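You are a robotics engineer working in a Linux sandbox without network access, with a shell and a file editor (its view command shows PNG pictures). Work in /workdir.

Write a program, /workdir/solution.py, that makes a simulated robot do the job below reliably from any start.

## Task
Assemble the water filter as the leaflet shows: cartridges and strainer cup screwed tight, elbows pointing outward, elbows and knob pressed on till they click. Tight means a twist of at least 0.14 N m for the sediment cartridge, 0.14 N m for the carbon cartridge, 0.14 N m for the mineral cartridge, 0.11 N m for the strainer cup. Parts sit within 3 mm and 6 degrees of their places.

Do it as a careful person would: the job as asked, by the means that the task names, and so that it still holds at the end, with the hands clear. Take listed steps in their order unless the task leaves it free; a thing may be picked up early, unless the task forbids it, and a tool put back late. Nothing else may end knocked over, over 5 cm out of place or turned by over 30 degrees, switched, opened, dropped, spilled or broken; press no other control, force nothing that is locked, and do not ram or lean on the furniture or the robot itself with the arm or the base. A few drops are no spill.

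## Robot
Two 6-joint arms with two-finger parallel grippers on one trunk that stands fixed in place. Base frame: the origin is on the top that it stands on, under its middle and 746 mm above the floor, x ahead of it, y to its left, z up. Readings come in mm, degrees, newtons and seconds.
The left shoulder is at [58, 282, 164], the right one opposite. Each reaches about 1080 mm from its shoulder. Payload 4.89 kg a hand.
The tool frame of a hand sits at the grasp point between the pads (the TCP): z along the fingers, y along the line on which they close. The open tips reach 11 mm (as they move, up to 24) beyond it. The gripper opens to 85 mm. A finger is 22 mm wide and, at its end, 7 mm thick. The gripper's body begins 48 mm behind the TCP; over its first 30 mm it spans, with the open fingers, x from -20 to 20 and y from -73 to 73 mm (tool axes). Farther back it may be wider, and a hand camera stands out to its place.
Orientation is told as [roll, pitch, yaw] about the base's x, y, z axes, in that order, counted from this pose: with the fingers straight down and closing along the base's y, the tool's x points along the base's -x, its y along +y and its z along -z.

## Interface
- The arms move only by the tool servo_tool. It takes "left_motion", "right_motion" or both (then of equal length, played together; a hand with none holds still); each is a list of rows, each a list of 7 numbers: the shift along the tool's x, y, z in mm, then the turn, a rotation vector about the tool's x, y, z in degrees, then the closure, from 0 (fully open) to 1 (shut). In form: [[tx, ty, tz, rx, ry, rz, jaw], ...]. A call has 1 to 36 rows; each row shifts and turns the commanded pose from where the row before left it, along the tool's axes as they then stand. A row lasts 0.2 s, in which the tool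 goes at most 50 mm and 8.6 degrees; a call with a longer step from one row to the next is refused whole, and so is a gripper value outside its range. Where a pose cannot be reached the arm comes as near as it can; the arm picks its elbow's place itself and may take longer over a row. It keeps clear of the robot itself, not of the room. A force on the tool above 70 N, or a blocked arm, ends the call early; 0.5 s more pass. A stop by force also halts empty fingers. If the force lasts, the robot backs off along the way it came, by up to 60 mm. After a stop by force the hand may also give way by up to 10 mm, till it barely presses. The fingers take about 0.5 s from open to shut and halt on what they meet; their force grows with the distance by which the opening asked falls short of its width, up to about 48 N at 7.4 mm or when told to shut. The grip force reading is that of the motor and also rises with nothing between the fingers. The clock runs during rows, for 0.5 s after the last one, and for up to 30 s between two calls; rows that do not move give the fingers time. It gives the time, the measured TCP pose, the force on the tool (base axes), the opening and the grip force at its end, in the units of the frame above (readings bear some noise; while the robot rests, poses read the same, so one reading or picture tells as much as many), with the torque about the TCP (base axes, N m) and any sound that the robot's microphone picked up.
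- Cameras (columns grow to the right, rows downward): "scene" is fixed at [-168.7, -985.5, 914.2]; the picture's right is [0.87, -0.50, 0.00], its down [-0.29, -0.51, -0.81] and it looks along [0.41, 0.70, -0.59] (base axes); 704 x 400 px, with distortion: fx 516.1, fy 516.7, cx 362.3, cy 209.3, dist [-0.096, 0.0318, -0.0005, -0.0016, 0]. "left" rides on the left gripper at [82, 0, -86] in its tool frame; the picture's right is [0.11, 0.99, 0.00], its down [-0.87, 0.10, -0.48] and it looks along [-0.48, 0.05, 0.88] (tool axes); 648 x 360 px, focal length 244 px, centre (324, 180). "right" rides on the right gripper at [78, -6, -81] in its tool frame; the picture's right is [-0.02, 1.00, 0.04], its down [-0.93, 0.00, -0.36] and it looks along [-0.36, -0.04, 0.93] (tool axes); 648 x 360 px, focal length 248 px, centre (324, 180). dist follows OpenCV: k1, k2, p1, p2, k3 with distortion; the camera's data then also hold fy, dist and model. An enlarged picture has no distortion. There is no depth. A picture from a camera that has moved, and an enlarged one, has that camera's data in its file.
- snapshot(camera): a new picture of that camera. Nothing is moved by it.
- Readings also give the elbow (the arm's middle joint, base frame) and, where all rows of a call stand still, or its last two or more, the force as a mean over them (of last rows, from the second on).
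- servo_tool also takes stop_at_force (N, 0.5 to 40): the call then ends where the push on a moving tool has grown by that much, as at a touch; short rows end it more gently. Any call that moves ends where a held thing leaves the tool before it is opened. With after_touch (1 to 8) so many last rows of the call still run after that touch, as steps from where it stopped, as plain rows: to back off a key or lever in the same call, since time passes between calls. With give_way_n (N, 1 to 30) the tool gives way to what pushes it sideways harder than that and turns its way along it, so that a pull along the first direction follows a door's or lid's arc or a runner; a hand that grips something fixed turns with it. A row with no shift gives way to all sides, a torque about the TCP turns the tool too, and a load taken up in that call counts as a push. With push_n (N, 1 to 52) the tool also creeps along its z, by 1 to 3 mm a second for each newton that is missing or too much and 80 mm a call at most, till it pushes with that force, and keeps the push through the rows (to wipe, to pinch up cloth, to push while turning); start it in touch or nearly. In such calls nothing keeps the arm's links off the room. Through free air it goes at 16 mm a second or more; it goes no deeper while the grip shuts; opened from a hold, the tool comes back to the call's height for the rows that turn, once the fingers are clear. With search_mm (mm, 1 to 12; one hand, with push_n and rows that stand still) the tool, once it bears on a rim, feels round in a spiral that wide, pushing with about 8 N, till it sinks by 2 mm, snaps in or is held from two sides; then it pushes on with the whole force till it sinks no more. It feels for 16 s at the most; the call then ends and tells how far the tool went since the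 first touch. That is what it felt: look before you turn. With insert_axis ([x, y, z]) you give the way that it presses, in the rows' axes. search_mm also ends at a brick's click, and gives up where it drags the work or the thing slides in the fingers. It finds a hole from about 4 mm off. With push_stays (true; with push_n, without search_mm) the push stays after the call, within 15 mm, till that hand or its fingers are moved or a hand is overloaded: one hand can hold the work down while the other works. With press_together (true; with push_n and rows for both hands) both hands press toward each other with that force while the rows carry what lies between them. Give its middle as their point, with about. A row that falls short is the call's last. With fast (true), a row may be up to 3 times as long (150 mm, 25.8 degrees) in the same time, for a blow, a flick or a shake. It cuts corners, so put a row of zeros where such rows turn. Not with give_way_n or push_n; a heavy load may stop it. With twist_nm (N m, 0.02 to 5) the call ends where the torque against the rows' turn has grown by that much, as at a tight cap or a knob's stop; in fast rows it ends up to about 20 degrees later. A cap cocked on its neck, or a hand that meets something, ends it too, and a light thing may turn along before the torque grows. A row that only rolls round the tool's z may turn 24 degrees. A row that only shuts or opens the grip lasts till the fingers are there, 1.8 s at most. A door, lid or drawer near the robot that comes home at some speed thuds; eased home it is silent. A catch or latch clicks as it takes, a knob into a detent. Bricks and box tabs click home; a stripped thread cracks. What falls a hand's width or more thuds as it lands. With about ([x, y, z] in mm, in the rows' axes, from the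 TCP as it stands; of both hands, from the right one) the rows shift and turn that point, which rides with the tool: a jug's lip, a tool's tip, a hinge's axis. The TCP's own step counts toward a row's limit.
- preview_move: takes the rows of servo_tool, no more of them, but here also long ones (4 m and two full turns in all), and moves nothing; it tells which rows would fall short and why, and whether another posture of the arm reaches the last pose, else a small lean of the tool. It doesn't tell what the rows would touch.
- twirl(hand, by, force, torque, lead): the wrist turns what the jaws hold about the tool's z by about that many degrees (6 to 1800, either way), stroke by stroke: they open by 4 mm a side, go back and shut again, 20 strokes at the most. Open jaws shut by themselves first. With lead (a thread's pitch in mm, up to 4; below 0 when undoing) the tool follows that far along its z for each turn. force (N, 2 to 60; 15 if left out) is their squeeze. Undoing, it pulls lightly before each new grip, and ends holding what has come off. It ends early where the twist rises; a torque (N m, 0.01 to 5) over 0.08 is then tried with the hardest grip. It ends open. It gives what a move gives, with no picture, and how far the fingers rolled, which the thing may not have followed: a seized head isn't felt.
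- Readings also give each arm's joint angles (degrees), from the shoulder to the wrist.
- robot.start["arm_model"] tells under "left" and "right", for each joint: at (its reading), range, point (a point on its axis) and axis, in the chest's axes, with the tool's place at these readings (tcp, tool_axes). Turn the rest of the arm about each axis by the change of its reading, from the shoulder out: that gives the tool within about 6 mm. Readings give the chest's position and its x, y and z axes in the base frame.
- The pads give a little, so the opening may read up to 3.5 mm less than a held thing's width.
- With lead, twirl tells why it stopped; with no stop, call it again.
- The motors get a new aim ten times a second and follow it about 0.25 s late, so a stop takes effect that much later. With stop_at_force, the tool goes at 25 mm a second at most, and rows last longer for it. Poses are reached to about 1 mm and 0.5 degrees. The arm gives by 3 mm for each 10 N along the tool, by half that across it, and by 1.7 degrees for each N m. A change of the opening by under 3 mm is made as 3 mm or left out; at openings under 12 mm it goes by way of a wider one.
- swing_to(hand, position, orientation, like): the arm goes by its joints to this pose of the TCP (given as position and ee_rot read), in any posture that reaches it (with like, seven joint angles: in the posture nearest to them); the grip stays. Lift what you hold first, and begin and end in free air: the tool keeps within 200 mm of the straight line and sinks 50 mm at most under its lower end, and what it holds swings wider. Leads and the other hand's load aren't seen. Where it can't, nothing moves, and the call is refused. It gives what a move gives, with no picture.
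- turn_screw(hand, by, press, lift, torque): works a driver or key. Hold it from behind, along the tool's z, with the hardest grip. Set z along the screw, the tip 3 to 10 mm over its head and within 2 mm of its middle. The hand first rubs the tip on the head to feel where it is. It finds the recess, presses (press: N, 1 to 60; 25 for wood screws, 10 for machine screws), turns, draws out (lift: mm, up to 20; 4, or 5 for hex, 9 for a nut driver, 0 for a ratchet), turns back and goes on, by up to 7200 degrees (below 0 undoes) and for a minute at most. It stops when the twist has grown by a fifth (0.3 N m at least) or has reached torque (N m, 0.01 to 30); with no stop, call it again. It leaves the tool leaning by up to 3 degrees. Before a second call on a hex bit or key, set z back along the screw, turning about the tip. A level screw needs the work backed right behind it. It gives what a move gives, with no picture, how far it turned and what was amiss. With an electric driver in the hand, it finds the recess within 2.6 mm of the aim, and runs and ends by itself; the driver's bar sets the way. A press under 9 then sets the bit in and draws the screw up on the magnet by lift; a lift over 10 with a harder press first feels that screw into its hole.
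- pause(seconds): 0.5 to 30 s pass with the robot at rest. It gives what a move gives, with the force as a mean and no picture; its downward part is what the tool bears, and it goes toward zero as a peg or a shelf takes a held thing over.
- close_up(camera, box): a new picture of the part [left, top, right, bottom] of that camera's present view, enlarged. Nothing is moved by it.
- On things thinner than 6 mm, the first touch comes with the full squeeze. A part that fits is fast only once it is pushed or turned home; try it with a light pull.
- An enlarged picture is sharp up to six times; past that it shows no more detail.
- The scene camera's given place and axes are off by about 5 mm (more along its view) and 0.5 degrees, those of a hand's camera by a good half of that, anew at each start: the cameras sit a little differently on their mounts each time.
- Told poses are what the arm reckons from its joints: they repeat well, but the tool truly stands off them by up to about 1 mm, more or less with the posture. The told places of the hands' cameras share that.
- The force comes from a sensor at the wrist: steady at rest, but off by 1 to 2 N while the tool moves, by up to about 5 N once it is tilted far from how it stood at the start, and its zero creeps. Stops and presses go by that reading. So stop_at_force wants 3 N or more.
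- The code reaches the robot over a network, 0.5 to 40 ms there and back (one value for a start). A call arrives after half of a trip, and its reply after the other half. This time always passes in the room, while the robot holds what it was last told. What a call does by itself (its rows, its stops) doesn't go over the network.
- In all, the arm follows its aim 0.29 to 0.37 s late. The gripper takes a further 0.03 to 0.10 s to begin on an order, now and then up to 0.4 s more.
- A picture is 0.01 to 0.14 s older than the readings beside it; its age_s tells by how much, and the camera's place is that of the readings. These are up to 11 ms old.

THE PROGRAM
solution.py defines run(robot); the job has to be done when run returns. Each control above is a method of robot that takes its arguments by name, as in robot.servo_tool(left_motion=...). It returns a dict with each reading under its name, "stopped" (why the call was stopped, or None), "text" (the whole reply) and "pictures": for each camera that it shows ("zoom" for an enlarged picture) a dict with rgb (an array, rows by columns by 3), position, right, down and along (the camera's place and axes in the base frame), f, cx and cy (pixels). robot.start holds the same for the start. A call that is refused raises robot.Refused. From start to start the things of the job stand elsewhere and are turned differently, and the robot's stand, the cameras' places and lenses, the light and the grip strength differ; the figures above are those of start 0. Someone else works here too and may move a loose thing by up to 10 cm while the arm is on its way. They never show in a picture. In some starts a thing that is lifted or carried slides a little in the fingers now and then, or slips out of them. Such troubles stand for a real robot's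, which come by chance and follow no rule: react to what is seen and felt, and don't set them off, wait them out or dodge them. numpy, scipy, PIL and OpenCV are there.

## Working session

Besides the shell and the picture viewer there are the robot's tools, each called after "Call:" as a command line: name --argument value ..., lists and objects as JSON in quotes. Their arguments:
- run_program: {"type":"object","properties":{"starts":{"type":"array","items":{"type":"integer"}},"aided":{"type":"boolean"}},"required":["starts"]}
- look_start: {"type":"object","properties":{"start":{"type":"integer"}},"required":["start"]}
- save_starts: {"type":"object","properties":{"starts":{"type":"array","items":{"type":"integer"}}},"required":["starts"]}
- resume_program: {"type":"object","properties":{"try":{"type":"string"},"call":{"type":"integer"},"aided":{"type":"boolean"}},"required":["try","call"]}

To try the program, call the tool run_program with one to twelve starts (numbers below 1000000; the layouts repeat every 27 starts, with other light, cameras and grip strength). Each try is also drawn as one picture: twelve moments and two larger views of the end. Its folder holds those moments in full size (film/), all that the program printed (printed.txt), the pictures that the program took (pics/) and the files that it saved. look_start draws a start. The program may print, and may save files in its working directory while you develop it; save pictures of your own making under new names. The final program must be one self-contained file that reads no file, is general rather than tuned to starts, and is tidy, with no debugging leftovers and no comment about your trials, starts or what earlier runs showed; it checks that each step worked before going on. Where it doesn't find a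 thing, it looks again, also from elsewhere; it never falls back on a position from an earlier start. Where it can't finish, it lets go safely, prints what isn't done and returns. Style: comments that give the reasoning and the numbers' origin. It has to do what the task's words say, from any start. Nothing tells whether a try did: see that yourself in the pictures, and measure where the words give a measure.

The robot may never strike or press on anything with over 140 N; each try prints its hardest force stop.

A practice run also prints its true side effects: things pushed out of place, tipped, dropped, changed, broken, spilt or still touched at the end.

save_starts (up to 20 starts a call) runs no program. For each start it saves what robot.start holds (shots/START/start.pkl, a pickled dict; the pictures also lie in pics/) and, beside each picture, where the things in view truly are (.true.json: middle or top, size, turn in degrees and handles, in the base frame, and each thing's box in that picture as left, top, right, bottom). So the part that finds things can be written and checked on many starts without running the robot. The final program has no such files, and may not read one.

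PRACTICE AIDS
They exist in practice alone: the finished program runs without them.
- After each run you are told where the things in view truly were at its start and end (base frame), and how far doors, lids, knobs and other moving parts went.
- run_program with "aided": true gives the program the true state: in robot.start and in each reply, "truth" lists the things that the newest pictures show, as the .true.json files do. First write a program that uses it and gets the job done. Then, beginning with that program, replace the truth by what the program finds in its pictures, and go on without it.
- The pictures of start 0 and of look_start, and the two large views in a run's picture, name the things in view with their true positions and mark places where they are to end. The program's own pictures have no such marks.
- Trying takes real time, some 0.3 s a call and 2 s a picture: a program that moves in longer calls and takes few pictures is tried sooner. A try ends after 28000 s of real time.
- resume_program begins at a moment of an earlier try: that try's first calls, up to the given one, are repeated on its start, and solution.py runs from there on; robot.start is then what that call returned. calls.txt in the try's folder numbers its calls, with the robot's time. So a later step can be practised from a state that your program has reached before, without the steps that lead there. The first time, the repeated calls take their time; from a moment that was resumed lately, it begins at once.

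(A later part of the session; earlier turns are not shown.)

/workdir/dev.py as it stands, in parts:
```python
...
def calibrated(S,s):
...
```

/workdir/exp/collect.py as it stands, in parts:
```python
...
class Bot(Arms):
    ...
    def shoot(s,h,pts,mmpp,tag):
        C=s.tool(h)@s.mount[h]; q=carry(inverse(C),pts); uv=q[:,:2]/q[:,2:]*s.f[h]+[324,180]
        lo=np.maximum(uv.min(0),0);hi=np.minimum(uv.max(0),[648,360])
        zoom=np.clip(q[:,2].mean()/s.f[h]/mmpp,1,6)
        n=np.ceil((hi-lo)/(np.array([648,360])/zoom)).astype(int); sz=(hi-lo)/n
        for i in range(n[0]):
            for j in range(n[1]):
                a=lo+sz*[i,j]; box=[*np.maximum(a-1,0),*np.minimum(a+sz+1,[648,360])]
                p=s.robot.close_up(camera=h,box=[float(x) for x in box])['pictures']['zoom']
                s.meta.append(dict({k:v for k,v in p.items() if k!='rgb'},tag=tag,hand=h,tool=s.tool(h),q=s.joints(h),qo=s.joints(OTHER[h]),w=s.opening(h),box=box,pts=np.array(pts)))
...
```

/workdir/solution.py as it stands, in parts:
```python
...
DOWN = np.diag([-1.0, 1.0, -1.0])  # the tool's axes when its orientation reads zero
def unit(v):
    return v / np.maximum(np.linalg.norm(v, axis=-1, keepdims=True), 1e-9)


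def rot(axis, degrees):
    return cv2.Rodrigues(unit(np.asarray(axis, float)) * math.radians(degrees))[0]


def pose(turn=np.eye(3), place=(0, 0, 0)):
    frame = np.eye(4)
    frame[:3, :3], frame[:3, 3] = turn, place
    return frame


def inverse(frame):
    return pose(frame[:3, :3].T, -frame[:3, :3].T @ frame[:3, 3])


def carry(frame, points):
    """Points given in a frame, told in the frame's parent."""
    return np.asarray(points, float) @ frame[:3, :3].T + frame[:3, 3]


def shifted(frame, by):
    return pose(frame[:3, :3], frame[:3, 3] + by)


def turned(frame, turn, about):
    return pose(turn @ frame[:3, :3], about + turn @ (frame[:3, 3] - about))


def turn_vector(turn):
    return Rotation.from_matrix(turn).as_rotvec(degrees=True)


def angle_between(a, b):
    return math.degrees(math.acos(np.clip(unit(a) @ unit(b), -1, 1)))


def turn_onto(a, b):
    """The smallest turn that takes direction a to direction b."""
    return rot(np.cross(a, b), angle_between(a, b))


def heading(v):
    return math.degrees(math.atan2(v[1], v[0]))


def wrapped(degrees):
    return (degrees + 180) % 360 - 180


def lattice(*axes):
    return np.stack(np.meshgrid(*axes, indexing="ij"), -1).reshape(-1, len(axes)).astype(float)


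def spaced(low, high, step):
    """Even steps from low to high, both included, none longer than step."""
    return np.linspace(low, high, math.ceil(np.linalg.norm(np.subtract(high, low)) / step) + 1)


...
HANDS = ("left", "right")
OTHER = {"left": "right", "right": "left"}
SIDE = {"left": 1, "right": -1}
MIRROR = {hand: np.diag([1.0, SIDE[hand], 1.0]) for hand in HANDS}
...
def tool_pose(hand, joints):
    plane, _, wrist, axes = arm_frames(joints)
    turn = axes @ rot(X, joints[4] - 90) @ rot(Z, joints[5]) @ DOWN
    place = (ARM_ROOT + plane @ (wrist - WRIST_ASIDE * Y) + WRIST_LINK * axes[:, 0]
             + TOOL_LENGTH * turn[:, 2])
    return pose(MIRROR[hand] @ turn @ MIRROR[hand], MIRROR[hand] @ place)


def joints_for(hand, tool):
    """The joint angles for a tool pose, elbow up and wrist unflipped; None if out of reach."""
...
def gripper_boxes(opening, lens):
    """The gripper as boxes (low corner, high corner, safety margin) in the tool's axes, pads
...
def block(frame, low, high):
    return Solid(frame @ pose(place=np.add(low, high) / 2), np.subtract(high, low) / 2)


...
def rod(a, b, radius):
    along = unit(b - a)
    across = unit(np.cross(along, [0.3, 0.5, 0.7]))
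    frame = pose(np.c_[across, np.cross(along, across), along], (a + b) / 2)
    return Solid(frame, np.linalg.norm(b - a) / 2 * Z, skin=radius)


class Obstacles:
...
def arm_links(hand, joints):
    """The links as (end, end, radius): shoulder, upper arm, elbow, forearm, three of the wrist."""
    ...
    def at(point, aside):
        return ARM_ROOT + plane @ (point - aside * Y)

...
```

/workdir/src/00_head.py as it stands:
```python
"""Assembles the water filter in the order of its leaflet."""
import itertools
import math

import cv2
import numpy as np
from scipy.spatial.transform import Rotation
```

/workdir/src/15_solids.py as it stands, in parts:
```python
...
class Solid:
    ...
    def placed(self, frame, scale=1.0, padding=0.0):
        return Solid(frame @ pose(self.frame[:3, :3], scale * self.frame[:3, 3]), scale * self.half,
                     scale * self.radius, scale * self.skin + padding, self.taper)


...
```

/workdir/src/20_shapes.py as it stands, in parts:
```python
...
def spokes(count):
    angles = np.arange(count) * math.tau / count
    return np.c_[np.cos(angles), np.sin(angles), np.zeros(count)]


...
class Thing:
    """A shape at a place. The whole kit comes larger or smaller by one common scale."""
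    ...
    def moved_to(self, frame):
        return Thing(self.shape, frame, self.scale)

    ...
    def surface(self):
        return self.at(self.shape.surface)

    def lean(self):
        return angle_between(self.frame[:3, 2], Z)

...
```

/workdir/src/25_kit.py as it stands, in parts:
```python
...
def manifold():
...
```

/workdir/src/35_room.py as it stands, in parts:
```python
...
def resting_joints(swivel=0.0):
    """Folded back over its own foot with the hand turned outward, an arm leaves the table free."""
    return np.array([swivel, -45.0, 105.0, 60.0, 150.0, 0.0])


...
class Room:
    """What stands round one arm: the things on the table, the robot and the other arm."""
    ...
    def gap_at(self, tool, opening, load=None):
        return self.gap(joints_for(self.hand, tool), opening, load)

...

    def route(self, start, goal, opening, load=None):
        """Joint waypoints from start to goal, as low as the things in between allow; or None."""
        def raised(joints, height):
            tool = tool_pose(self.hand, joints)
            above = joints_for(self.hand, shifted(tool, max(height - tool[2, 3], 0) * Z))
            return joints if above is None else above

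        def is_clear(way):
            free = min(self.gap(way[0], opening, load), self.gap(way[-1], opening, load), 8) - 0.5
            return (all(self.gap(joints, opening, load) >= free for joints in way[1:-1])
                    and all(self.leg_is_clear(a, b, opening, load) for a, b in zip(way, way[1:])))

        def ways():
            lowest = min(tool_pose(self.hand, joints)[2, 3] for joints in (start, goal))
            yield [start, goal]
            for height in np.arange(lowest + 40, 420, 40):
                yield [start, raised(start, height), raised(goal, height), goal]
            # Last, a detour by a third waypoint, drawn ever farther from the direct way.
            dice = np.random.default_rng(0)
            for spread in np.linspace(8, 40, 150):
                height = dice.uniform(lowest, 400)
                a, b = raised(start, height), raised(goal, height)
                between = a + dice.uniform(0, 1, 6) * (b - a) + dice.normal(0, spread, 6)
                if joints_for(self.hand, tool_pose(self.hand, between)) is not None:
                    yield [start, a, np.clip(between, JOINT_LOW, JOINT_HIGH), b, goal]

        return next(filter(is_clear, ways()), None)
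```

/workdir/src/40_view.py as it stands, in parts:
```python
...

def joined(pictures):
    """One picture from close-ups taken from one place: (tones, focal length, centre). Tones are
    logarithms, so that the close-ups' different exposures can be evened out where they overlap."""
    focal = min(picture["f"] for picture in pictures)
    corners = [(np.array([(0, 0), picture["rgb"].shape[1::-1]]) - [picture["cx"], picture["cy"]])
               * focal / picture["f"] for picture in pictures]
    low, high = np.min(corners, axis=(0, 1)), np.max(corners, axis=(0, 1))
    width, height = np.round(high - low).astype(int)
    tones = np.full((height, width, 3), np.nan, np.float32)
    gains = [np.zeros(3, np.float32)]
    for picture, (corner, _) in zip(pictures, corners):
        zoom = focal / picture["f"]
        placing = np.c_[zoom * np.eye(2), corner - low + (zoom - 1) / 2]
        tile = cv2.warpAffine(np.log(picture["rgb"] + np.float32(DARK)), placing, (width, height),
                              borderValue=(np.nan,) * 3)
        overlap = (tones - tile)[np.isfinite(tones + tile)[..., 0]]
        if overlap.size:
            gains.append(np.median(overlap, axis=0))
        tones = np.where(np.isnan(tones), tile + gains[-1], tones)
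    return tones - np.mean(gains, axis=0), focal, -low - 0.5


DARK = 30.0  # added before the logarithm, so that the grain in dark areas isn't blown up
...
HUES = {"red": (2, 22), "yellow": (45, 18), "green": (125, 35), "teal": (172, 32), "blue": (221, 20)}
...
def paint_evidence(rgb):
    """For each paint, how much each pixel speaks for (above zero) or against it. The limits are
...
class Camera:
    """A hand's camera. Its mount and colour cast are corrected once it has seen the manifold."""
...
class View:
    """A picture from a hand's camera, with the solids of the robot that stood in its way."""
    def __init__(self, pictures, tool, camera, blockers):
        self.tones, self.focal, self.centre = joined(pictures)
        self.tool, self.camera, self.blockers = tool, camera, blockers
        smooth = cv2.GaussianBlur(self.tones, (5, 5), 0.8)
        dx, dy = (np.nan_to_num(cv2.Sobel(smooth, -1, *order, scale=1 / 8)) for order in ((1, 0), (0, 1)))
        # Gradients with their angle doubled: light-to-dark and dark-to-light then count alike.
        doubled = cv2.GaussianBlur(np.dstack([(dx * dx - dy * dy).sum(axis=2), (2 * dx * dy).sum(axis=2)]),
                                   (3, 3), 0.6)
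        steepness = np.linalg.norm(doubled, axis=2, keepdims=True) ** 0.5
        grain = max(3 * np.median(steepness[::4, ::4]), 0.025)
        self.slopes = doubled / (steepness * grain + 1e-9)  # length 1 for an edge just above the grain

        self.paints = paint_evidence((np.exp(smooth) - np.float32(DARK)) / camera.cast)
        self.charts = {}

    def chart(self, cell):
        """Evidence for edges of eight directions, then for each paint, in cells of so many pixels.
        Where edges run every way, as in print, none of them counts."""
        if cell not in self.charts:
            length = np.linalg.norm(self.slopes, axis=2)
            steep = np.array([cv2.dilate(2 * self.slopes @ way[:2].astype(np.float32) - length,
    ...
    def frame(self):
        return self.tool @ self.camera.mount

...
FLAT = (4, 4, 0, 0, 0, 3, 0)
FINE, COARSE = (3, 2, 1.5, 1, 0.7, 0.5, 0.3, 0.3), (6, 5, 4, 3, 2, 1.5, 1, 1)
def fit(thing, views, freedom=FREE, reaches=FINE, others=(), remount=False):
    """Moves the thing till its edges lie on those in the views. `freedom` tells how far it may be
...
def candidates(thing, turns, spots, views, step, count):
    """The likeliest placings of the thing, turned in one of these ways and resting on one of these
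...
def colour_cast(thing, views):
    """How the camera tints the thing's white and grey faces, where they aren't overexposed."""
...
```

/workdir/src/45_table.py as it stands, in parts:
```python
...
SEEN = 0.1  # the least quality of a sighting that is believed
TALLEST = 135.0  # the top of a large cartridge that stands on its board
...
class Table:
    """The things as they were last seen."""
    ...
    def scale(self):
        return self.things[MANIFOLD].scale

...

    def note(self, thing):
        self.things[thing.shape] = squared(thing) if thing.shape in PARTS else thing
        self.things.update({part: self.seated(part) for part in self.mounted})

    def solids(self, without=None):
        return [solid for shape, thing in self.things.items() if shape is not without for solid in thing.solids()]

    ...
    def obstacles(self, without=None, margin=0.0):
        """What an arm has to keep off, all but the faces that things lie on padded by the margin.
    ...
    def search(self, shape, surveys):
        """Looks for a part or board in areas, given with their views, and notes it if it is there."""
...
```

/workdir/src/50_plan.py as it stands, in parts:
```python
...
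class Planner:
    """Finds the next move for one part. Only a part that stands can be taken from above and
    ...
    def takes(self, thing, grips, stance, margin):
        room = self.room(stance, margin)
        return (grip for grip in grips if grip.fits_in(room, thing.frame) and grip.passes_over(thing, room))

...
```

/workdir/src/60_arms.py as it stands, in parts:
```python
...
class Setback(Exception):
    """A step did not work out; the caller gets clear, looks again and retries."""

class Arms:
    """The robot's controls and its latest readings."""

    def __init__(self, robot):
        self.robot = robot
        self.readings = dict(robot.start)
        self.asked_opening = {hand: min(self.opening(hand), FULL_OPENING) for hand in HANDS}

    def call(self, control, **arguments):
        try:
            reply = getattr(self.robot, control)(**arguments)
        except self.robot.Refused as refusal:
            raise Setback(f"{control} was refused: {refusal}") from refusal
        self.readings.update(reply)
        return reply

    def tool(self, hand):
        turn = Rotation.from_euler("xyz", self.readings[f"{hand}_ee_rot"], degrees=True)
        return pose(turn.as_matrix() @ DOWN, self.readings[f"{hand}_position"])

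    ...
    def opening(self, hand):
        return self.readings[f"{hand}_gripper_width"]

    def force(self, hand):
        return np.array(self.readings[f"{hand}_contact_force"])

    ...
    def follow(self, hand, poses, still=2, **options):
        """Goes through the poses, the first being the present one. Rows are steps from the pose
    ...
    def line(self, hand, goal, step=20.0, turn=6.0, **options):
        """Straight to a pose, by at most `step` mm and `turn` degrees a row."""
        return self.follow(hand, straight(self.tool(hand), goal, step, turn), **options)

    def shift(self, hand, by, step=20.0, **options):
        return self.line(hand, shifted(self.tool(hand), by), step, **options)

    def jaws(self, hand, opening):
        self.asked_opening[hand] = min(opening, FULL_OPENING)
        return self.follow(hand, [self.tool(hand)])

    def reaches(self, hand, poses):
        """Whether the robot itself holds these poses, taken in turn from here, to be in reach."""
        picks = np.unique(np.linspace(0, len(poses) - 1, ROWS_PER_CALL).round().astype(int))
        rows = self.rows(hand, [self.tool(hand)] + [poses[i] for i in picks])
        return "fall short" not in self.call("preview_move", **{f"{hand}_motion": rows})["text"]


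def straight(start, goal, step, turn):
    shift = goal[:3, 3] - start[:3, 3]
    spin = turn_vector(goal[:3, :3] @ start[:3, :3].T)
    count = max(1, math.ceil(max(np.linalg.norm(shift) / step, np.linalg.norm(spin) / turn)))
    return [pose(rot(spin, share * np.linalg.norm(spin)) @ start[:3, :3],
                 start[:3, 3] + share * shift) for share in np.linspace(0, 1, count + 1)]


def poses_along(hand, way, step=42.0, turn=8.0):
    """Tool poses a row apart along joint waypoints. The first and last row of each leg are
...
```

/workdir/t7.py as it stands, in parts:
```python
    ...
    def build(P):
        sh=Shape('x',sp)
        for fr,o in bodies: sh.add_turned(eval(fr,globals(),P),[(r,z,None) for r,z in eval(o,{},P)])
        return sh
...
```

```bash
cd /workdir && python - <<'E'
s=open('src/40_view.py').read()
s=s.replace('''
        self.paints = paint_evidence((np.exp(smooth) - np.float32(DARK)) / camera.cast)
        self.charts = {}
''','''        self.charts = {}

    @functools.cached_property
    def paints(self):
        smooth = cv2.GaussianBlur(self.tones, (5, 5), 0.8)
        return paint_evidence((np.exp(smooth) - np.float32(DARK)) / self.camera.cast)
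''')
open('src/40_view.py','w').write(s)
s=open('src/00_head.py').read()
s=s.replace("import itertools","import functools\nimport itertools")
open('src/00_head.py','w').write(s)
s=open('src/35_room.py').read()
s=s.replace('''    def route(self, start, goal, opening, load=None):
        """Joint waypoints from start to goal, as low as the things in between allow; or None."""''','''    def route(self, start, goal, opening, load=None, cruise=0.0):
        """Joint waypoints from start to goal, or None. Unless it is a short hop, the way runs at the
        cruising height, or as much higher as the things in between demand."""''')
s=s.replace('''            lowest = min(tool_pose(self.hand, joints)[2, 3] for joints in (start, goal))
            yield [start, goal]
            for height in np.arange(lowest + 40, 420, 40):
''','''            ends = np.array([tool_pose(self.hand, joints)[:3, 3] for joints in (start, goal)])
            lowest = max(ends[:, 2].min(), cruise)
            if np.linalg.norm(ends[1] - ends[0]) < 60:
                yield [start, goal]
            for height in lowest + np.arange(0, 281, 40):
''')
s=s.replace("height = dice.uniform(lowest, 400)","height = lowest + dice.uniform(0, 280)")
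open('src/35_room.py','w').write(s)
s=open('src/45_table.py').read()
s=s.replace('''    def note(self, thing):''','''    def misfit(self, thing):
        """How far a part is from its seat: mm to the side, mm above and degrees."""
        off = inverse(self.seated(thing.shape).frame) @ thing.frame
        angle = thing.lean() if thing.shape.spout is None else np.linalg.norm(turn_vector(off[:3, :3]))
        return np.linalg.norm(off[:2, 3]), off[2, 3], angle

    def is_on_port(self, thing):
        aside, above, _ = self.misfit(thing)
        return aside < 4 and above < 8 and thing.lean() < 8

    def note(self, thing):''')
open('src/45_table.py','w').write(s)
E
cat > src/65_pilot.py <<'E'

class Pilot(Arms):
    """Takes the hands from place to place, round what is on the table."""

    def __init__(self, robot, table):
        super().__init__(robot)
        self.table = table
        self.cameras = {hand: Camera(robot.start["pictures"][hand], self.tool(hand)) for hand in HANDS}
        self.lenses = {hand: self.cameras[hand].mount[:3, 3].copy() for hand in HANDS}

    def room(self, hand, without=None, margin=0.0):
        return Room(hand, self.table.obstacles(without, margin), self.lenses, self.joints(OTHER[hand]))

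    def draw_in(self):
        """The hands start out by the wall. They rise above the leaflet and come straight back."""
        for hand in HANDS:
            tool = self.tool(hand)
            tool[2, 3] = max(tool[2, 3], 330)
            self.line(hand, tool)
            tool[:2, 3] = 400, SIDE[hand] * max(SIDE[hand] * tool[1, 3], 250)
            self.line(hand, tool, step=40)

    def travel(self, hand, goal, held=None):
        """Brings the tool to a pose. An empty hand passes above all loose parts, in case one has been
        moved; a held part (told in the tool's frame) goes low, so that it can't fall far."""
        joints, here, way = joints_for(hand, goal), self.joints(hand), None
        if joints is not None and held:
            load = np.c_[held.surface(), np.full(len(held.surface()), 2)]
            way = self.room(hand, held.shape).route(here, joints, self.opening(hand), load)
        elif joints is not None:
            way = self.room(hand).route(here, joints, self.opening(hand), cruise=TALLEST + 55)
        if way is None or not self.reaches(hand, poses_along(hand, way)):
            raise NoWay(f"the {hand} hand finds no way")
        self.expect_free(self.follow(hand, poses_along(hand, way), still=3))

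    def park(self, hand, swivel=0):
        if np.abs(self.joints(hand) - resting_joints(swivel)).max() > 2:
            self.travel(hand, tool_pose(hand, resting_joints(swivel)))

    def aim(self, hand, eye, target, yaw):
        """Brings the camera to about this place, with the target in the part of its picture that
        the fingers leave free. Tells whether there was a way."""
        mount, sight = self.cameras[hand].mount, unit(np.subtract(target, eye))
        for nearer, more in itertools.product((0, 30, 60), (0, 15, -15, 30, -30, 60, -60)):
            turn = rot(Z, yaw + more) @ DOWN
            turn = turn_onto(turn @ mount[:3, :3] @ [0, -0.21, 1], sight) @ turn
            goal = pose(turn, eye + nearer * sight - turn @ mount[:3, 3])
            if self.room(hand).gap_at(goal, self.opening(hand)) > 5:
                with contextlib.suppress(NoWay):
                    self.travel(hand, goal)
                    return True
        return False

    def photograph(self, hand, points, grain):
        """A view of these points at `grain` mm a pixel, made of as many close-ups as that takes."""
        camera, tool, other = self.cameras[hand], self.tool(hand), OTHER[hand]
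        local = carry(inverse(tool @ camera.mount), points)
        pixels = local[:, :2] / np.maximum(local[:, 2:], 1) * camera.focal + camera.size / 2
        low, high = np.clip([pixels.min(axis=0), pixels.max(axis=0)], 0, camera.size)
        tile = camera.size / np.clip(local[:, 2].mean() / camera.focal / grain, 1, 6)
        counts = np.maximum(np.ceil((high - low - 2) / (tile - 2)), 1)  # tiles overlap by two pixels
        first = (low + high - 2 - counts * (tile - 2)) / 2
        corners = np.clip(first + (tile - 2) * lattice(*map(np.arange, counts)), 0, camera.size - tile)
        pictures = [self.call("close_up", camera=hand, box=np.r_[corner, corner + tile].round(2).tolist())["pictures"]["zoom"]
                    for corner in corners]
        links = arm_links(hand, self.joints(hand))[:4] + arm_links(other, self.joints(other))
        fingers = gripper_boxes(self.opening(hand), self.lenses[hand])[:-1]
        return View(pictures, tool, camera, [block(tool, low, high) for low, high, _ in fingers] + [rod(*link) for link in links])
E
cat > src/70_look.py <<'E'


# ---------------------------------------------------------------------------
# Looking
# ---------------------------------------------------------------------------

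WORK_AREA = np.array([(60, -260), (560, 340)])  # where the manifold is looked for: between the arms
# Camera places from the thing looked at, with the hand's yaw; for the left hand.
ROUND_MANIFOLD = [((0, 0, 300), -90), ((0, 150, 300), -20), ((-110, 0, 300), 10), ((60, 0, 330), 90)]
ROUND_AREA = [((40, -210, 420), 80), ((170, 30, 420), 80), ((10, 0, 450), 80)]


def around(thing, margin):
    """Points that a picture has to take in, to show the thing with a margin."""
    return (thing.at(thing.shape.edges[::3, :3])[:, None] + margin * np.r_[spokes(4), [Z, -Z]]).reshape(-1, 3)


class Lookout:
    """Keeps the table up to date with the hands' cameras. The scene camera is of little use: it is
    far off, and often an arm stands in its way."""

    def __init__(self, pilot):
        self.pilot, self.table, self.calibrated = pilot, pilot.table, set()

    def tour(self, hand, target, stations):
        """Stops at each of the stations that the hand can reach."""
        self.pilot.park(OTHER[hand])
        for eye, yaw in stations:
            if self.pilot.aim(hand, target + MIRROR[hand] @ eye, target, SIDE[hand] * yaw):
                yield

    def find_manifold(self):
        middle, turns = np.r_[WORK_AREA.mean(axis=0), 0], [rot(Z, yaw) for yaw in range(0, 360, 4)]
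        spots = lattice(*(np.arange(low + 70, high - 70, 7) for low, high in WORK_AREA.T), [-5])
        known = self.table.things.get(MANIFOLD)
        for hand in HANDS:
            for _ in self.tour(hand, middle, [((-20, 0, 450), 0), ((60, 90, 430), 60)]):
                views = [self.pilot.photograph(hand, lattice(*WORK_AREA.T, [0]), 1.2)]
                guesses = [guess for scale in ([known.scale] if known else (0.95, 1.04))
                           for guess in candidates(Thing(MANIFOLD, pose(), scale), turns, spots, views, 7, 5)]
                if known:
                    guesses = [known] + [guess.moved_to(shifted(guess.frame, (known.frame[2, 3] + 5) * Z)) for guess in guesses]
                sighting = best_fit(guesses, views, (5, 5, 0, 0, 0, 3, 0 if known else 0.03), COARSE)
                if sighting.quality > (SEEN if self.table.mounted else 0.3):
                    self.table.note(sighting.thing)
                    return
        raise Setback("the manifold is not to be seen")

    def find_leaflet(self, hand):
        """It faces the robot from the back of the table, and tells where the wall is."""
        target, region = np.array([520, 40, 60]), np.r_[lattice([400], [-330, 430], [0]), lattice([600], [-330, 430], [270])]
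        views = [self.pilot.photograph(hand, region, 1.3) for _ in self.tour(hand, target, [((-230, 0, 360), 0), ((-180, 140, 400), -20)])]
        spots = lattice(np.arange(330, 651, 10), np.arange(-260, 361, 10), [self.table.height()])
        if views:
            guesses = candidates(Thing(LEAFLET, pose(), 1), [rot(Z, yaw) for yaw in range(-120, -59, 2)], spots, views, 10, 12)
            sighting = best_fit(guesses, views, FLAT, COARSE)
            if sighting.quality > SEEN:
                self.table.note(sighting.thing)

    def calibrate(self, hand):
        """The camera sits about 3 mm and 0.3 degrees off its told place, too much for the fits of
        this kit. Seen from several sides, the manifold shows where it truly sits."""
        base = self.table.things[MANIFOLD]
        views = [self.pilot.photograph(hand, around(base, 12), 0.55)
                 for _ in self.tour(hand, base.frame[:3, 3], ROUND_MANIFOLD + ROUND_AREA)]
        if len(views) < 3:
            raise Setback("the manifold can't be seen from enough sides")
        base = fit(base, views, (5, 5, 5, 0, 0, 3, 0.03), (5, 5, 4, 4, 3, 3, 2, 2, 1.5, 1, 1, 0.7, 0.5, 0.5), remount=True)
        self.pilot.cameras[hand].cast = colour_cast(base, views)
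        self.table.note(base)
        self.calibrated.add(hand)

    def scan(self, hand, middle):
        """An area round this point, and views of it from three sides."""
        if hand not in self.calibrated:
            self.calibrate(hand)
        if LEAFLET not in self.table.things:
            self.find_leaflet(hand)
        area = middle[:2] + np.array([(-290, -230), (270, 230)])
        return area, [self.pilot.photograph(hand, lattice(*area.T, [0]), 0.65) for _ in self.tour(hand, middle, ROUND_AREA)]

    def survey(self):
        """Finds everything afresh: first beside the manifold, then what is still missing from other
        viewpoints and farther out. Plain things come last, when fewer places are left for them."""
        table = self.table
        table.surveyed = False
        table.things = {shape: thing for shape, thing in table.things.items() if shape in (MANIFOLD, LEAFLET, *table.mounted)}
        self.find_manifold()
        wanted = sorted(PARTS, key=lambda part: (not set(part.paints) & set(HUES), -len(part.edges)))
        for ahead, aside in ((300, 225), (360, 90), (340, 470)):
            y = table.things[MANIFOLD].frame[1, 3]
            scans = [self.scan(hand, np.array([ahead, y + SIDE[hand] * aside, 0])) for hand in HANDS]
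            for shape in wanted + list(BOARDS):
                if shape not in table.things:
                    table.search(shape, [(area, views) for area, views in scans if views])
            if all(part in table.things for part in PARTS):
                break
        table.surveyed = True

    def refit(self, thing, view, freedom):
        """The thing as the view shows it, near where it is thought to be."""
        others = self.table.solids(thing.shape)
        sighting = best_fit([thing], [view], freedom, FINE, others, retries=4)
        if sighting.quality < SEEN:
            raise Setback(f"the {thing.shape.name} is not where it was thought to be")
        return sighting.thing

    def inspect(self, hand, part):
        """A last look at a loose part. One view can't tell its distance, so it stays at its height."""
        thing = self.table.things[part]
        view = self.pilot.photograph(hand, around(thing, 10), 0.25)
        self.table.note(self.refit(thing, view, (4, 4, 0.1, 2, 2, 8, 0)))
        return self.table.things[part]

    def inspect_manifold(self, hand):
        base = self.table.things[MANIFOLD]
        self.table.note(self.refit(base, self.pilot.photograph(hand, around(base, 8), 0.35), FLAT))

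    def inspect_hold(self, hand, held):
        """How a part truly lies in the fingers. The pads centre it along y and keep it from turning
        much except about y. All is told in the tool's frame."""
        tool = self.pilot.tool(hand)
        view = self.pilot.photograph(hand, around(held.moved_to(tool @ held.frame), 8), 0.2)
        view.tool, view.blockers = pose(), [solid.placed(inverse(tool)) for solid in view.blockers]
        sighting = best_fit([held], [view], (2, 0.5, 0.3, 1.5, 4, 3, 0), FINE, retries=4)
        if sighting.quality < SEEN:
            raise Setback(f"the {held.shape.name} is not held as it should be")
        return sighting.thing

    def inspect_seat(self, hand, part):
        """How a part sits on the manifold. Its port centres it, so one view tells its height."""
        self.inspect_manifold(hand)
        seated = self.table.seated(part)
        view = self.pilot.photograph(hand, around(seated, 14), 0.25)
        guesses = [seated.moved_to(shifted(seated.frame, up * Z)) for up in (0, 3, 6, 9, 12)]
        sighting = best_fit(guesses, [view], (0.1, 0.1, 3, 1, 1, 8, 0), FINE[2:], self.table.solids(part), retries=2)
        if sighting.quality < SEEN:
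            raise Setback(f"the {part.name} is not on its port")
        return sighting.thing
E
cat > src/80_handle.py <<'E'


# ---------------------------------------------------------------------------
# Handling a part
# ---------------------------------------------------------------------------

STIFFNESS = 3.3  # N for each mm that the arm gives along the tool
TOUCH = 4.0  # N; the force reading wanders by up to 2 while the tool moves
PRESS = 50.0  # N; push fits take up to 45
HOLD_DOWN = 12.0  # N; makes a thread catch, and keeps the loose manifold from turning along
SNUG, TIGHT = 0.1, 0.3  # N m; a free thread takes 0.03, and the task asks for at most 0.14


class Handling:
    """Carries out one move, from reaching for the part to being clear of it again."""

    def __init__(self, lookout, part, move):
        self.lookout, self.pilot, self.table = lookout, lookout.pilot, lookout.table
        self.part, self.move, self.hand, self.grip = part, move, move.hand, move.grip
        self.held = None  # the part in the tool's frame
        self.free_force = 0.0  # the upward force that the hand reads while nothing bears it

    def perform(self):
        """Tells whether the part was fastened on the manifold."""
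        pilot, hand, grip = self.pilot, self.hand, self.grip
        pilot.park(OTHER[hand], self.move.swivel)
        pilot.jaws(hand, grip.opening)
        pilot.travel(hand, grip.tool(self.table.things[self.part].frame, HOVER))
        thing = self.lookout.inspect(hand, self.part)
        if len(straight(pilot.tool(hand), grip.tool(thing.frame, HOVER), step=8, turn=8)) > 2:
            return False  # it lies otherwise than was planned for
        try:
            self.take(thing)
            if not (self.move.mounts and self.table.is_on_port(thing)):
                self.bring(thing)
            if self.move.mounts:
                {"screwed": self.screw, "pressed": self.press, "set": self.sink}[self.part.fastening]()
        finally:
            self.let_go()
        return self.move.mounts

    def where(self):
        """The held part, in the base frame."""
        return self.held.moved_to(self.pilot.tool(self.hand) @ self.held.frame)

    def above_seat(self):
        return self.table.misfit(self.where())[1]

    def push(self):
        return self.pilot.force(self.hand)[2] - self.free_force

    def is_holding(self):
        """The pads give, so the opening may read up to 3.5 mm less than the width."""
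        return -5 < self.pilot.opening(self.hand) - self.grip.width < 2.5

    def squeeze(self):
        """A part that is only set in its place is spared the full force of the jaws."""
        self.pilot.jaws(self.hand, self.grip.width - 3 if self.part.fastening == "set" else 0)
        if not self.is_holding():
            raise Setback(f"the fingers missed the {self.part.name}")

    def take(self, thing):
        pilot, hand = self.pilot, self.hand
        pilot.expect_free(pilot.line(hand, self.grip.tool(thing.frame, HOVER - 10)))
        self.free_force = pilot.force(hand)[2]
        pilot.expect_free(pilot.line(hand, self.grip.tool(thing.frame), step=4, stop_at_force=2 * TOUCH))
        self.squeeze()
        hold = inverse(pilot.tool(hand)) @ thing.frame
        hold[1, 3] = self.grip.hold[1, 3]
        self.held = thing.moved_to(hold)

    def bring(self, thing):
        """Lifts the part and lowers it onto its goal; failing that, back to where it was."""
        try:
            self.pilot.expect_free(self.pilot.shift(self.hand, LIFT * Z, step=8))
            if self.move.mounts:
                self.offer()
            else:
                self.carry_over(self.move.goal, LIFT)
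                self.held = self.lookout.inspect_hold(self.hand, self.held)
                self.lower(self.move.goal, 6)
        except Setback:
            if self.is_holding():
                self.pilot.shift(self.hand, LIFT * Z, step=8)
                self.carry_over(thing.frame, LIFT)
                self.lower(thing.frame, 20)
            raise

    def carry_over(self, frame, height):
        self.pilot.travel(self.hand, shifted(frame @ inverse(self.held.frame), height * Z), self.held)
        if not self.is_holding():
            raise Setback(f"the {self.part.name} slipped out")

    def lower(self, frame, from_height):
        """Down to that height above the frame, then slowly on till the part touches."""
        tool = frame @ inverse(self.held.frame)
        self.pilot.expect_free(self.pilot.line(self.hand, shifted(tool, from_height * Z), step=5, stop_at_force=2 * TOUCH))
        self.free_force = self.pilot.force(self.hand)[2]
        self.pilot.shift(self.hand, -(from_height + 3) * Z, step=1.5, stop_at_force=TOUCH)

    def offer(self):
        """Sets the part on its port. Seen from the same place, part and port share most errors."""
        before = self.table.things[MANIFOLD].frame
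        self.carry_over(self.move.goal, 45)
        self.held = self.lookout.inspect_hold(self.hand, self.held)
        self.table.things[self.part] = self.where()
        self.lookout.inspect_manifold(self.hand)
        goal = self.table.things[MANIFOLD].frame @ inverse(before) @ self.move.goal
        self.pilot.line(self.hand, shifted(goal @ inverse(self.held.frame), 40 * Z))
        self.lower(goal, 17)

    def sink(self):
        """Feels for the bore if the part stands on its rim."""
        if self.above_seat() > 9 * self.table.scale():
            self.pilot.follow(self.hand, [self.pilot.tool(self.hand)], push_n=8, search_mm=3)
        if self.above_seat() > 9 * self.table.scale():
            raise Setback(f"the {self.part.name} does not go onto its port")

    def press(self):
        for _ in range(25):
            if self.push() > PRESS:
                return
            self.pilot.shift(self.hand, -min(3, (PRESS + 4 - self.push()) / STIFFNESS) * Z)
        raise Setback(f"the {self.part.name} finds no support")

    def ease_off(self):
        if self.push() > TOUCH:
            self.pilot.shift(self.hand, (self.push() - 1) / STIFFNESS * Z)

    def free_arc(self, axis):
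        """The tool at the middle of the arc through which it can roll about this upright axis, down
        to the seat, and half of that arc."""
        tool, room = self.pilot.tool(self.hand), self.pilot.room(self.hand, self.part)

        def is_free(angle):
            rolled = turned(tool, rot(-Z, angle), axis)
            return all(room.gap_at(shifted(rolled, -down * Z), opening) > LEAST_GAP
                       for down in (0, self.above_seat()) for opening in (self.grip.width, self.grip.width + 7))

        on, back = (max(itertools.takewhile(lambda angle: is_free(way * angle), range(0, 300, 3)), default=0) for way in (1, -1))
        return turned(tool, rot(-Z, (on - back) / 2), axis), (on + back) / 2

    def screw(self):
        """Strokes run quickly till the twist rises, as the seal is met; then slowly, since the arm
        stops late and the thread's end is hard."""
        pilot, hand = self.pilot, self.hand
        pilot.follow(hand, [pilot.tool(hand)], still=5, push_n=HOLD_DOWN)
        self.sink()
        axis = self.where().frame[:3, 3]
        middle, half = self.free_arc(axis)

        def roll_to(angle, per_row, **options):
            tool = pilot.tool(hand)
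            left = angle - wrapped(heading(middle[:3, 0]) - heading(tool[:3, 0]))
            pilot.follow(hand, [turned(tool, rot(-Z, step), axis) for step in spaced(0, left, per_row)], **options)
            return bool(pilot.readings["stopped"])

        is_snug = False
        for _ in range(math.ceil(1200 / max(2 * half, 20)) + 4):  # the threads have about 2.2 turns
            stopped = roll_to(half, 1 if is_snug else 8, still=0, push_n=HOLD_DOWN, twist_nm=TIGHT if is_snug else SNUG)
            if stopped and is_snug:
                return
            is_snug |= stopped
            self.ease_off()
            pilot.jaws(hand, self.grip.width + 7)
            roll_to(-half, 8.4)
            start = turned(middle, rot(Z, half), axis)
            start[2, 3] = pilot.tool(hand)[2, 3]
            pilot.line(hand, start)
            self.squeeze()
        raise Setback(f"the {self.part.name} does not get tight")

    def let_go(self):
        pilot, hand = self.pilot, self.hand
        self.ease_off()
        pilot.jaws(hand, self.grip.opening)
        pilot.shift(hand, -HOVER * pilot.tool(hand)[:3, 2], step=12)
E
cat > src/90_job.py <<'E'


# ---------------------------------------------------------------------------
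# The job
# ---------------------------------------------------------------------------

MOVES_PER_PART = 12


class Fitter:
    """Mounts the parts one by one. After any setback it finds out afresh how things stand."""

    def __init__(self, robot):
        self.table = Table()
        self.pilot = Pilot(robot, self.table)
        self.lookout = Lookout(self.pilot)

    def get_clear(self):
        for hand in HANDS:
            rise = TALLEST + 70 - self.pilot.tool(hand)[2, 3]
            if rise > 0:
                self.pilot.shift(hand, rise * Z)

    def check_seat(self, hand, part):
        """Two thirds of the task's limits; the rest is left for the error of measuring."""
        _, above, angle = self.table.misfit(self.lookout.inspect_seat(hand, part))
        if above > 2 or angle > 4:
            raise Setback(f"the {part.name} sits {above:.1f} mm high and {angle:.0f} degrees off")

    def advance(self, part, setbacks):
        """Makes the next move with this part. After repeated setbacks, it is not the first choice."""
        if not self.table.surveyed:
            self.get_clear()
            self.lookout.survey()
        if part not in self.table.things:
            raise Setback(f"the {part.name} is not to be seen")
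        moves = list(itertools.islice(Planner(self.table, self.pilot.lenses, part).moves(), max(1, 3 * setbacks - 2)))
        if not moves:
            raise Setback(f"no hand gets at the {part.name}")
        if Handling(self.lookout, part, moves[-1]).perform():
            self.table.things[part] = self.table.seated(part)
            self.check_seat(moves[-1].hand, part)
            self.table.mounted.append(part)

    def mount(self, part):
        setbacks = 0
        for _ in range(MOVES_PER_PART):
            try:
                self.advance(part, setbacks)
            except Setback as setback:
                print(f"Setback: {setback}.")
                setbacks += 1
                self.table.surveyed = False
            if part in self.table.mounted:
                return True
        return False

    def assemble(self):
        self.pilot.draw_in()
        for part in PARTS:
            if not self.mount(part):
                break
        self.get_clear()


def run(robot):
    fitter = Fitter(robot)
    fitter.assemble()
    missing = [part.name for part in PARTS if part not in fitter.table.mounted]
    print(f"Not done: {', '.join(missing)}." if missing else "The filter is assembled.")
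E
python - <<'E'
s=open('src/60_arms.py').read()
s=s.replace('''

class Arms:''','''

class NoWay(Setback):
    """A hand can't get to a pose. Nothing has moved."""


class Arms:''')
s=s.replace('''    def tool(self, hand):''','''    @staticmethod
    def expect_free(reply):
        if reply["stopped"]:
            raise Setback(reply["stopped"])

    def tool(self, hand):''')
open('src/60_arms.py','w').write(s)
s=open('src/00_head.py').read()
s=s.replace("import functools","import contextlib\nimport functools")
open('src/00_head.py','w').write(s)
E
cat > exp/spy.py <<'E'


# ---- dev logging ----
import time,pickle,traceback,builtins
np.set_printoptions(precision=1,suppress=True,linewidth=200)
_log=open('log.txt','w');_G=dict(truth={},clock=0,n=0,pics=0,views=[],setbacks=0,t0=time.time())
def say(*a): builtins.print(*a,file=_log);_log.flush()
def print(*a):
    say('!!',_G['clock'],'#%d'%_G['n'],*a)
    if str(a[0]).startswith('Setback'):
        _G['setbacks']+=1
        if _G['setbacks']>=MAX_SETBACKS: raise KeyboardInterrupt
    else: builtins.print(*a)
def V(x): return '['+' '.join('%.1f'%v for v in x)+']'
def wrap(cls,name,before=None,after=None):
    f=getattr(cls,name)
    def g(*a,**k):
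        if before: before(*a,**k)
        r=f(*a,**k)
        if after: after(r,*a,**k)
        return r
    setattr(cls,name,g)
_STD=('clock','left_','right_','chest','left j','right j')
def _call(r,s,control,**k):
    _G['n']+=1;_G['clock']=r.get('clock',_G['clock'])
    if r.get('pictures'): _G['truth'].update({t['name']:t for t in r.get('truth') or []})
    if control=='close_up':
        _G['pics']+=1;_G.setdefault('tiles',[]).append(dict({a:b for a,b in r['pictures']['zoom'].items() if a!='rgb'},i=_G['pics']-1))
    elif control=='preview_move':
        if 'fall short' in r['text']: say('    PREVIEW',r['text'][:400])
    else:
        h='left' if 'left_motion' in k else 'right';o={a:b for a,b in k.items() if 'motion' not in a}
        say('    #%d %.0f %s n%d'%(_G['n'],r['clock'],h[0],len(k.get(h+'_motion',[]))),*['%s=%s'%(a[:4],b) for a,b in o.items()],V(r[h+'_position']),V(r[h+'_ee_rot']),'F'+V(r[h+'_contact_force']),'Mz%.2f'%r[h+'_torque'][2],'w%.1f/%.0f'%(r[h+'_gripper_width'],r[h+'_grip_force']),(r['stopped'] or '')[:90],*[l[:150] for l in r['text'].split('\n') if l and not l.startswith(_STD) and l!=r['stopped'] and 'mean' not in l])
wrap(Arms,'call',after=_call)
def _photo(v,s,hand,points,grain):
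    tag=[f.name for f in traceback.extract_stack() if f.name not in('g','<listcomp>','_photo')][-1]
    _G['views'].append(dict(tag=tag,hand=hand,n=_G['n'],tiles=_G.pop('tiles'),tool=v.tool.copy(),mount=v.camera.mount.copy(),cast=v.camera.cast,blockers=[vars(b) for b in v.blockers],truth=dict(_G['truth']),table={k.name:(t.frame,t.scale) for k,t in s.table.things.items()},mounted=[p.name for p in s.table.mounted],part=_G.get('part'),fits=[]))
wrap(Pilot,'photograph',after=_photo)
def err(t):
    n={'manifold':'filter manifold','leaflet':'water filter leaflet'}.get(t.shape.name,t.shape.name);u=_G['truth'].get(n)
    s='%s %s lean%.1f'%(t.shape.name[:4],V(t.middle()),t.lean())
    if not u: return s+(' yaw%.1f s%.3f'%(heading(t.frame[:3,0]),t.scale) if t.shape not in PARTS else '')
    if t.shape in PARTS: return s+' ERR%s %.1f'%(V(t.middle()+(t.frame[:3,0]*5.4*t.scale if t.shape.spout is not None else 0)-u['centre']),t.lean()-u['tilt'])
    return s+' ERR%s yaw%.1f s%.3f/%.3f'%(V(t.at((0,96*(t.shape is LEAFLET),0))-[*u['centre'][:2],u['foot_top_z'][0]]),wrapped(heading(t.frame[:3,0])-u['yaw']),t.scale,u['size'][0]/264)
_bf=best_fit
def best_fit(guesses,*a,**k):
    guesses=list(guesses);r=_bf(guesses,*a,**k);_G['q']=r.quality;_G.setdefault('qs',[]).append('%.2f'%r.quality)
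    _G['views'][-1]['fits'].append((r.thing.shape.name,guesses[0].frame,r.thing.frame,r.thing.scale,r.quality));return r
def Q(): return 'q'+','.join(_G.pop('qs',[]))+' v%d'%(len(_G['views'])-1)
wrap(Table,'search',after=lambda r,s,sh,*a:say('  search',err(s.things[sh]) if sh in s.things else sh.name+' MISSING',Q()))
for _n in('find_manifold','calibrate','inspect_manifold'): wrap(Lookout,_n,after=lambda r,s,*a,_n=_n:say('  '+_n,err(s.table.things[MANIFOLD]),Q()))
wrap(Lookout,'find_leaflet',after=lambda r,s,*a:say('  leaflet',err(s.table.things[LEAFLET]) if LEAFLET in s.table.things else 'MISSING',Q()))
wrap(Lookout,'survey',before=lambda s:say('SURVEY',_G['clock'],'#%d'%_G['n'],Q()))
wrap(Lookout,'inspect',after=lambda r,s,*a:say('  inspect',err(r),Q()))
wrap(Lookout,'inspect_hold',after=lambda r,s,h,held:say('  hold',err(r.moved_to(s.pilot.tool(h)@r.frame)),'d'+V(r.frame[:3,3]-held.frame[:3,3])+V(turn_vector(r.frame[:3,:3]@held.frame[:3,:3].T)),Q()))
wrap(Lookout,'inspect_seat',after=lambda r,s,*a:say('  seat',err(r),'misfit'+V(s.table.misfit(r)),Q()))
def _perf(s):
    g,m=s.grip,s.move;t=s.table.things[s.part];_G['part']=s.part.name
    say('MOVE %.0f #%d'%(_G['clock'],_G['n']),s.part.name,m.hand,m.swivel,'mount' if m.mounts else 'to %s lean %.0f'%(V(m.goal[:3,3]),angle_between(m.goal[:3,2],Z)),'slant %.0f>%.0f w%.1f/%.1f'%(angle_between(g.tool(t.frame)[:3,2],-Z),angle_between(g.tool(m.goal)[:3,2],-Z),g.width,g.opening))
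wrap(Handling,'perform',before=_perf)
for _n in('offer','sink','press','screw'): wrap(Handling,_n,after=lambda r,s,_n=_n:say('  %s above %.1f push %.1f'%(_n,s.above_seat(),s.push())))
wrap(Handling,'free_arc',after=lambda r,*a:say('  arc',2*r[1]))
_run=run
def run(robot):
    try: _run(robot)
    except BaseException: say(traceback.format_exc());builtins.print('CRASH',traceback.format_exc()[-200:])
    say('END',_G['clock'],'real',round(time.time()-_G['t0']),'setbacks',_G['setbacks']);pickle.dump(_G['views'],open('views.pkl','wb'))
E
cat > build.sh <<'E'
# usage: build.sh [max_setbacks]  (no argument: final build)
cd /workdir; cat src/*.py > solution.py
if [ -n "$1" ]; then echo "MAX_SETBACKS=$1" >> solution.py; cat exp/spy.py >> solution.py; fi
if [ -n "$2" ]; then cat $2 >> solution.py; fi
python -m py_compile solution.py && (python -m pyflakes solution.py 2>/dev/null; true)
E
sh build.sh 2; wc -l solution.py
```

```text
1802 solution.py
```

Call:
run_program --starts '[3,0,4,12]' --aided true

```text
start 3: the program ran to its end; ended at 337 s after 303 calls; force stops 0; side effects: none; picture: runs/013_start3/film.png
truly, at the start (base frame, mm): filter manifold middle [290.0, 2.0, 20.0], turned 81.0 degrees; mesh strainer middle [276.0, -278.0, 20.0], turned 119.0 degrees; sediment cartridge middle [174.0, 224.0, 28.0], turned 76.0 degrees; carbon cartridge middle [274.0, 297.0, 28.0], turned 103.0 degrees; mineral cartridge middle [390.0, 217.0, 28.0], turned 179.0 degrees; strainer cup middle [223.0, -161.0, 21.0], turned -17.0 degrees; red elbow middle [280.0, -225.0, 14.0], turned -125.0 degrees; blue elbow middle [357.0, -281.0, 6.0], turned 16.0 degrees; flow knob middle [136.0, -278.0, 17.0], turned 165.0 degrees; water filter leaflet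 middle [539.0, 48.0, 128.0], turned -97.0 degrees; cartridge board middle [284.0, 251.0, 4.0], turned -89.0 degrees
truly, at the end (base frame, mm): filter manifold middle [290.0, 2.0, 20.0], turned 81.0 degrees; mesh strainer middle [276.0, -278.0, 20.0], turned 119.0 degrees; sediment cartridge middle [260.0, 441.0, 50.0], turned -15.0 degrees; carbon cartridge middle [209.0, 460.0, 19.0], turned 131.0 degrees; mineral cartridge middle [389.0, 217.0, 28.0], turned -178.0 degrees; strainer cup middle [223.0, -161.0, 21.0], turned -17.0 degrees; red elbow middle [280.0, -225.0, 14.0], turned -125.0 degrees; blue elbow middle [357.0, -281.0, 6.0], turned 16.0 degrees
CRASH ^^^^^^^^^^^^^^^^^
  File "solution.py", line 1747, in print
    if _G['setbacks']>=MAX_SETBACKS: raise KeyboardInterrupt
                                     ^^^^^^^^^^^^^^^^^^^^^^^
KeyboardInterrupt

start 0: the program ran to its end; ended at 285 s after 216 calls; force stops 0; side effects: none; picture: runs/013_start0/film.png
truly, at the start (base frame, mm): filter manifold middle [309.0, -2.0, 20.0], turned -70.0 degrees; mesh strainer middle [475.0, -176.0, 11.0], turned 179.0 degrees; sediment cartridge middle [324.0, 240.0, 28.0], turned 23.0 degrees; carbon cartridge middle [422.0, 214.0, 28.0], turned -57.0 degrees; mineral cartridge middle [220.0, 213.0, 61.0], turned -12.0 degrees; strainer cup middle [299.0, -188.0, 21.0], turned 100.0 degrees; red elbow middle [465.0, -276.0, 5.0], turned -78.0 degrees; blue elbow middle [396.0, -221.0, 14.0], turned 94.0 degrees; flow knob middle [247.0, -242.0, 17.0], turned 75.0 degrees; water filter leaflet middle [591.0, 4.0, 127.0], turned -86.0 degrees; cartridge board middle [305.0, 219.0, 3.0], turned -86.0 degrees
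truly, at the end (base frame, mm): filter manifold middle [309.0, -2.0, 20.0], turned -70.0 degrees; mesh strainer middle [475.0, -176.0, 11.0], turned 179.0 degrees; sediment cartridge middle [308.0, 86.0, 100.0], turned -118.0 degrees; carbon cartridge middle [422.0, 214.0, 28.0], turned -53.0 degrees; mineral cartridge middle [220.0, 213.0, 61.0], turned -12.0 degrees; strainer cup middle [299.0, -188.0, 21.0], turned 100.0 degrees; red elbow middle [465.0, -276.0, 5.0], turned -78.0 degrees; blue elbow middle [396.0, -221.0, 14.0], turned 94.0 degrees; flow knob middle [247.0, -242.0, 17.0], turned 75.0 degrees; cartridge board middle [305.0, 219.0, 3.0], turned -86.0 degrees; water filter leaflet middle [591.0, 4.0, 127.0], turned -86.0 degrees; fittings board middle [330.0, -255.0, 3.0], turned -86.0 degrees
CRASH ^^^^^^^^^^^^^^^^^
  File "solution.py", line 1747, in print
    if _G['setbacks']>=MAX_SETBACKS: raise KeyboardInterrupt
                                     ^^^^^^^^^^^^^^^^^^^^^^^
KeyboardInterrupt

start 4: the program ran to its end; ended at 268 s after 208 calls; force stops 0; side effects: none; picture: runs/013_start4/film.png
truly, at the start (base frame, mm): filter manifold middle [279.0, 88.0, 24.0], turned 85.0 degrees; mesh strainer middle [404.0, -92.0, 15.0], turned 4.0 degrees; sediment cartridge middle [347.0, 333.0, 31.0], turned -10.0 degrees; carbon cartridge middle [426.0, 301.0, 62.0], turned 83.0 degrees; mineral cartridge middle [268.0, 283.0, 31.0], turned -180.0 degrees; strainer cup middle [302.0, -60.0, 15.0], turned 81.0 degrees; red elbow middle [333.0, -189.0, 18.0], turned -172.0 degrees; blue elbow middle [440.0, -144.0, 9.0], turned 8.0 degrees; flow knob middle [233.0, -236.0, 21.0], turned -127.0 degrees; water filter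 leaflet middle [606.0, 127.0, 131.0], turned -93.0 degrees; cartridge board middle [345.0, 304.0, 7.0], turned -92.0 degrees; fittings board middle [295.0, -168.0, 7.0], turned -94.0 degrees
truly, at the end (base frame, mm): filter manifold middle [278.0, 88.0, 24.0], turned 85.0 degrees; mesh strainer middle [404.0, -92.0, 15.0], turned 4.0 degrees; sediment cartridge middle [347.0, 336.0, 31.0], turned 84.0 degrees; carbon cartridge middle [426.0, 301.0, 62.0], turned 83.0 degrees; mineral cartridge middle [268.0, 242.0, 22.0], turned -94.0 degrees; strainer cup middle [302.0, -60.0, 15.0], turned 81.0 degrees; red elbow middle [333.0, -189.0, 18.0], turned -172.0 degrees; blue elbow middle [440.0, -144.0, 9.0], turned 8.0 degrees; flow knob middle [233.0, -236.0, 21.0], turned -127.0 degrees; cartridge board middle [345.0, 304.0, 7.0], turned -92.0 degrees; water filter leaflet middle [606.0, 127.0, 131.0], turned -93.0 degrees
CRASH ^^^^^^^^^^^^^^^^^
  File "solution.py", line 1747, in print
    if _G['setbacks']>=MAX_SETBACKS: raise KeyboardInterrupt
                                     ^^^^^^^^^^^^^^^^^^^^^^^
KeyboardInterrupt

start 12: the program ran to its end; ended at 281 s after 224 calls; force stops 0; side effects: none; picture: runs/013_start12/film.png
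truly, at the start (base frame, mm): filter manifold middle [251.0, -28.0, 21.0], turned -14.0 degrees; mesh strainer middle [411.0, -231.0, 12.0], turned -83.0 degrees; sediment cartridge middle [310.0, 181.0, 26.0], turned -24.0 degrees; carbon cartridge middle [401.0, 193.0, 28.0], turned 148.0 degrees; mineral cartridge middle [202.0, 257.0, 58.0], turned -55.0 degrees; strainer cup middle [308.0, -254.0, 21.0], turned 157.0 degrees; red elbow middle [377.0, -159.0, 6.0], turned -19.0 degrees; blue elbow middle [391.0, -285.0, 10.0], turned 56.0 degrees; flow knob middle [175.0, -277.0, 18.0], turned 136.0 degrees; water filter leaflet middle [571.0, -97.0, 129.0], turned -93.0 degrees; cartridge board middle [303.0, 238.0, 5.0], turned -94.0 degrees
truly, at the end (base frame, mm): filter manifold middle [251.0, -28.0, 21.0], turned -14.0 degrees; mesh strainer middle [411.0, -231.0, 12.0], turned -83.0 degrees; sediment cartridge middle [183.0, 17.0, 94.0], turned 18.0 degrees; carbon cartridge middle [401.0, 193.0, 28.0], turned 148.0 degrees; mineral cartridge middle [197.0, 249.0, 58.0], turned -37.0 degrees; strainer cup middle [308.0, -254.0, 21.0], turned 157.0 degrees; red elbow middle [377.0, -159.0, 6.0], turned -19.0 degrees; blue elbow middle [391.0, -285.0, 10.0], turned 56.0 degrees; flow knob middle [175.0, -277.0, 18.0], turned 136.0 degrees; cartridge board middle [303.0, 238.0, 5.0], turned -94.0 degrees; fittings board middle [274.0, -254.0, 5.0], turned -88.0 degrees; water filter leaflet middle [571.0, -97.0, 129.0], turned -93.0 degrees
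CRASH ^^^^^^^^^^^^^^^^^
  File "solution.py", line 1747, in print
    if _G['setbacks']>=MAX_SETBACKS: raise KeyboardInterrupt
                                     ^^^^^^^^^^^^^^^^^^^^^^^
KeyboardInterrupt
```

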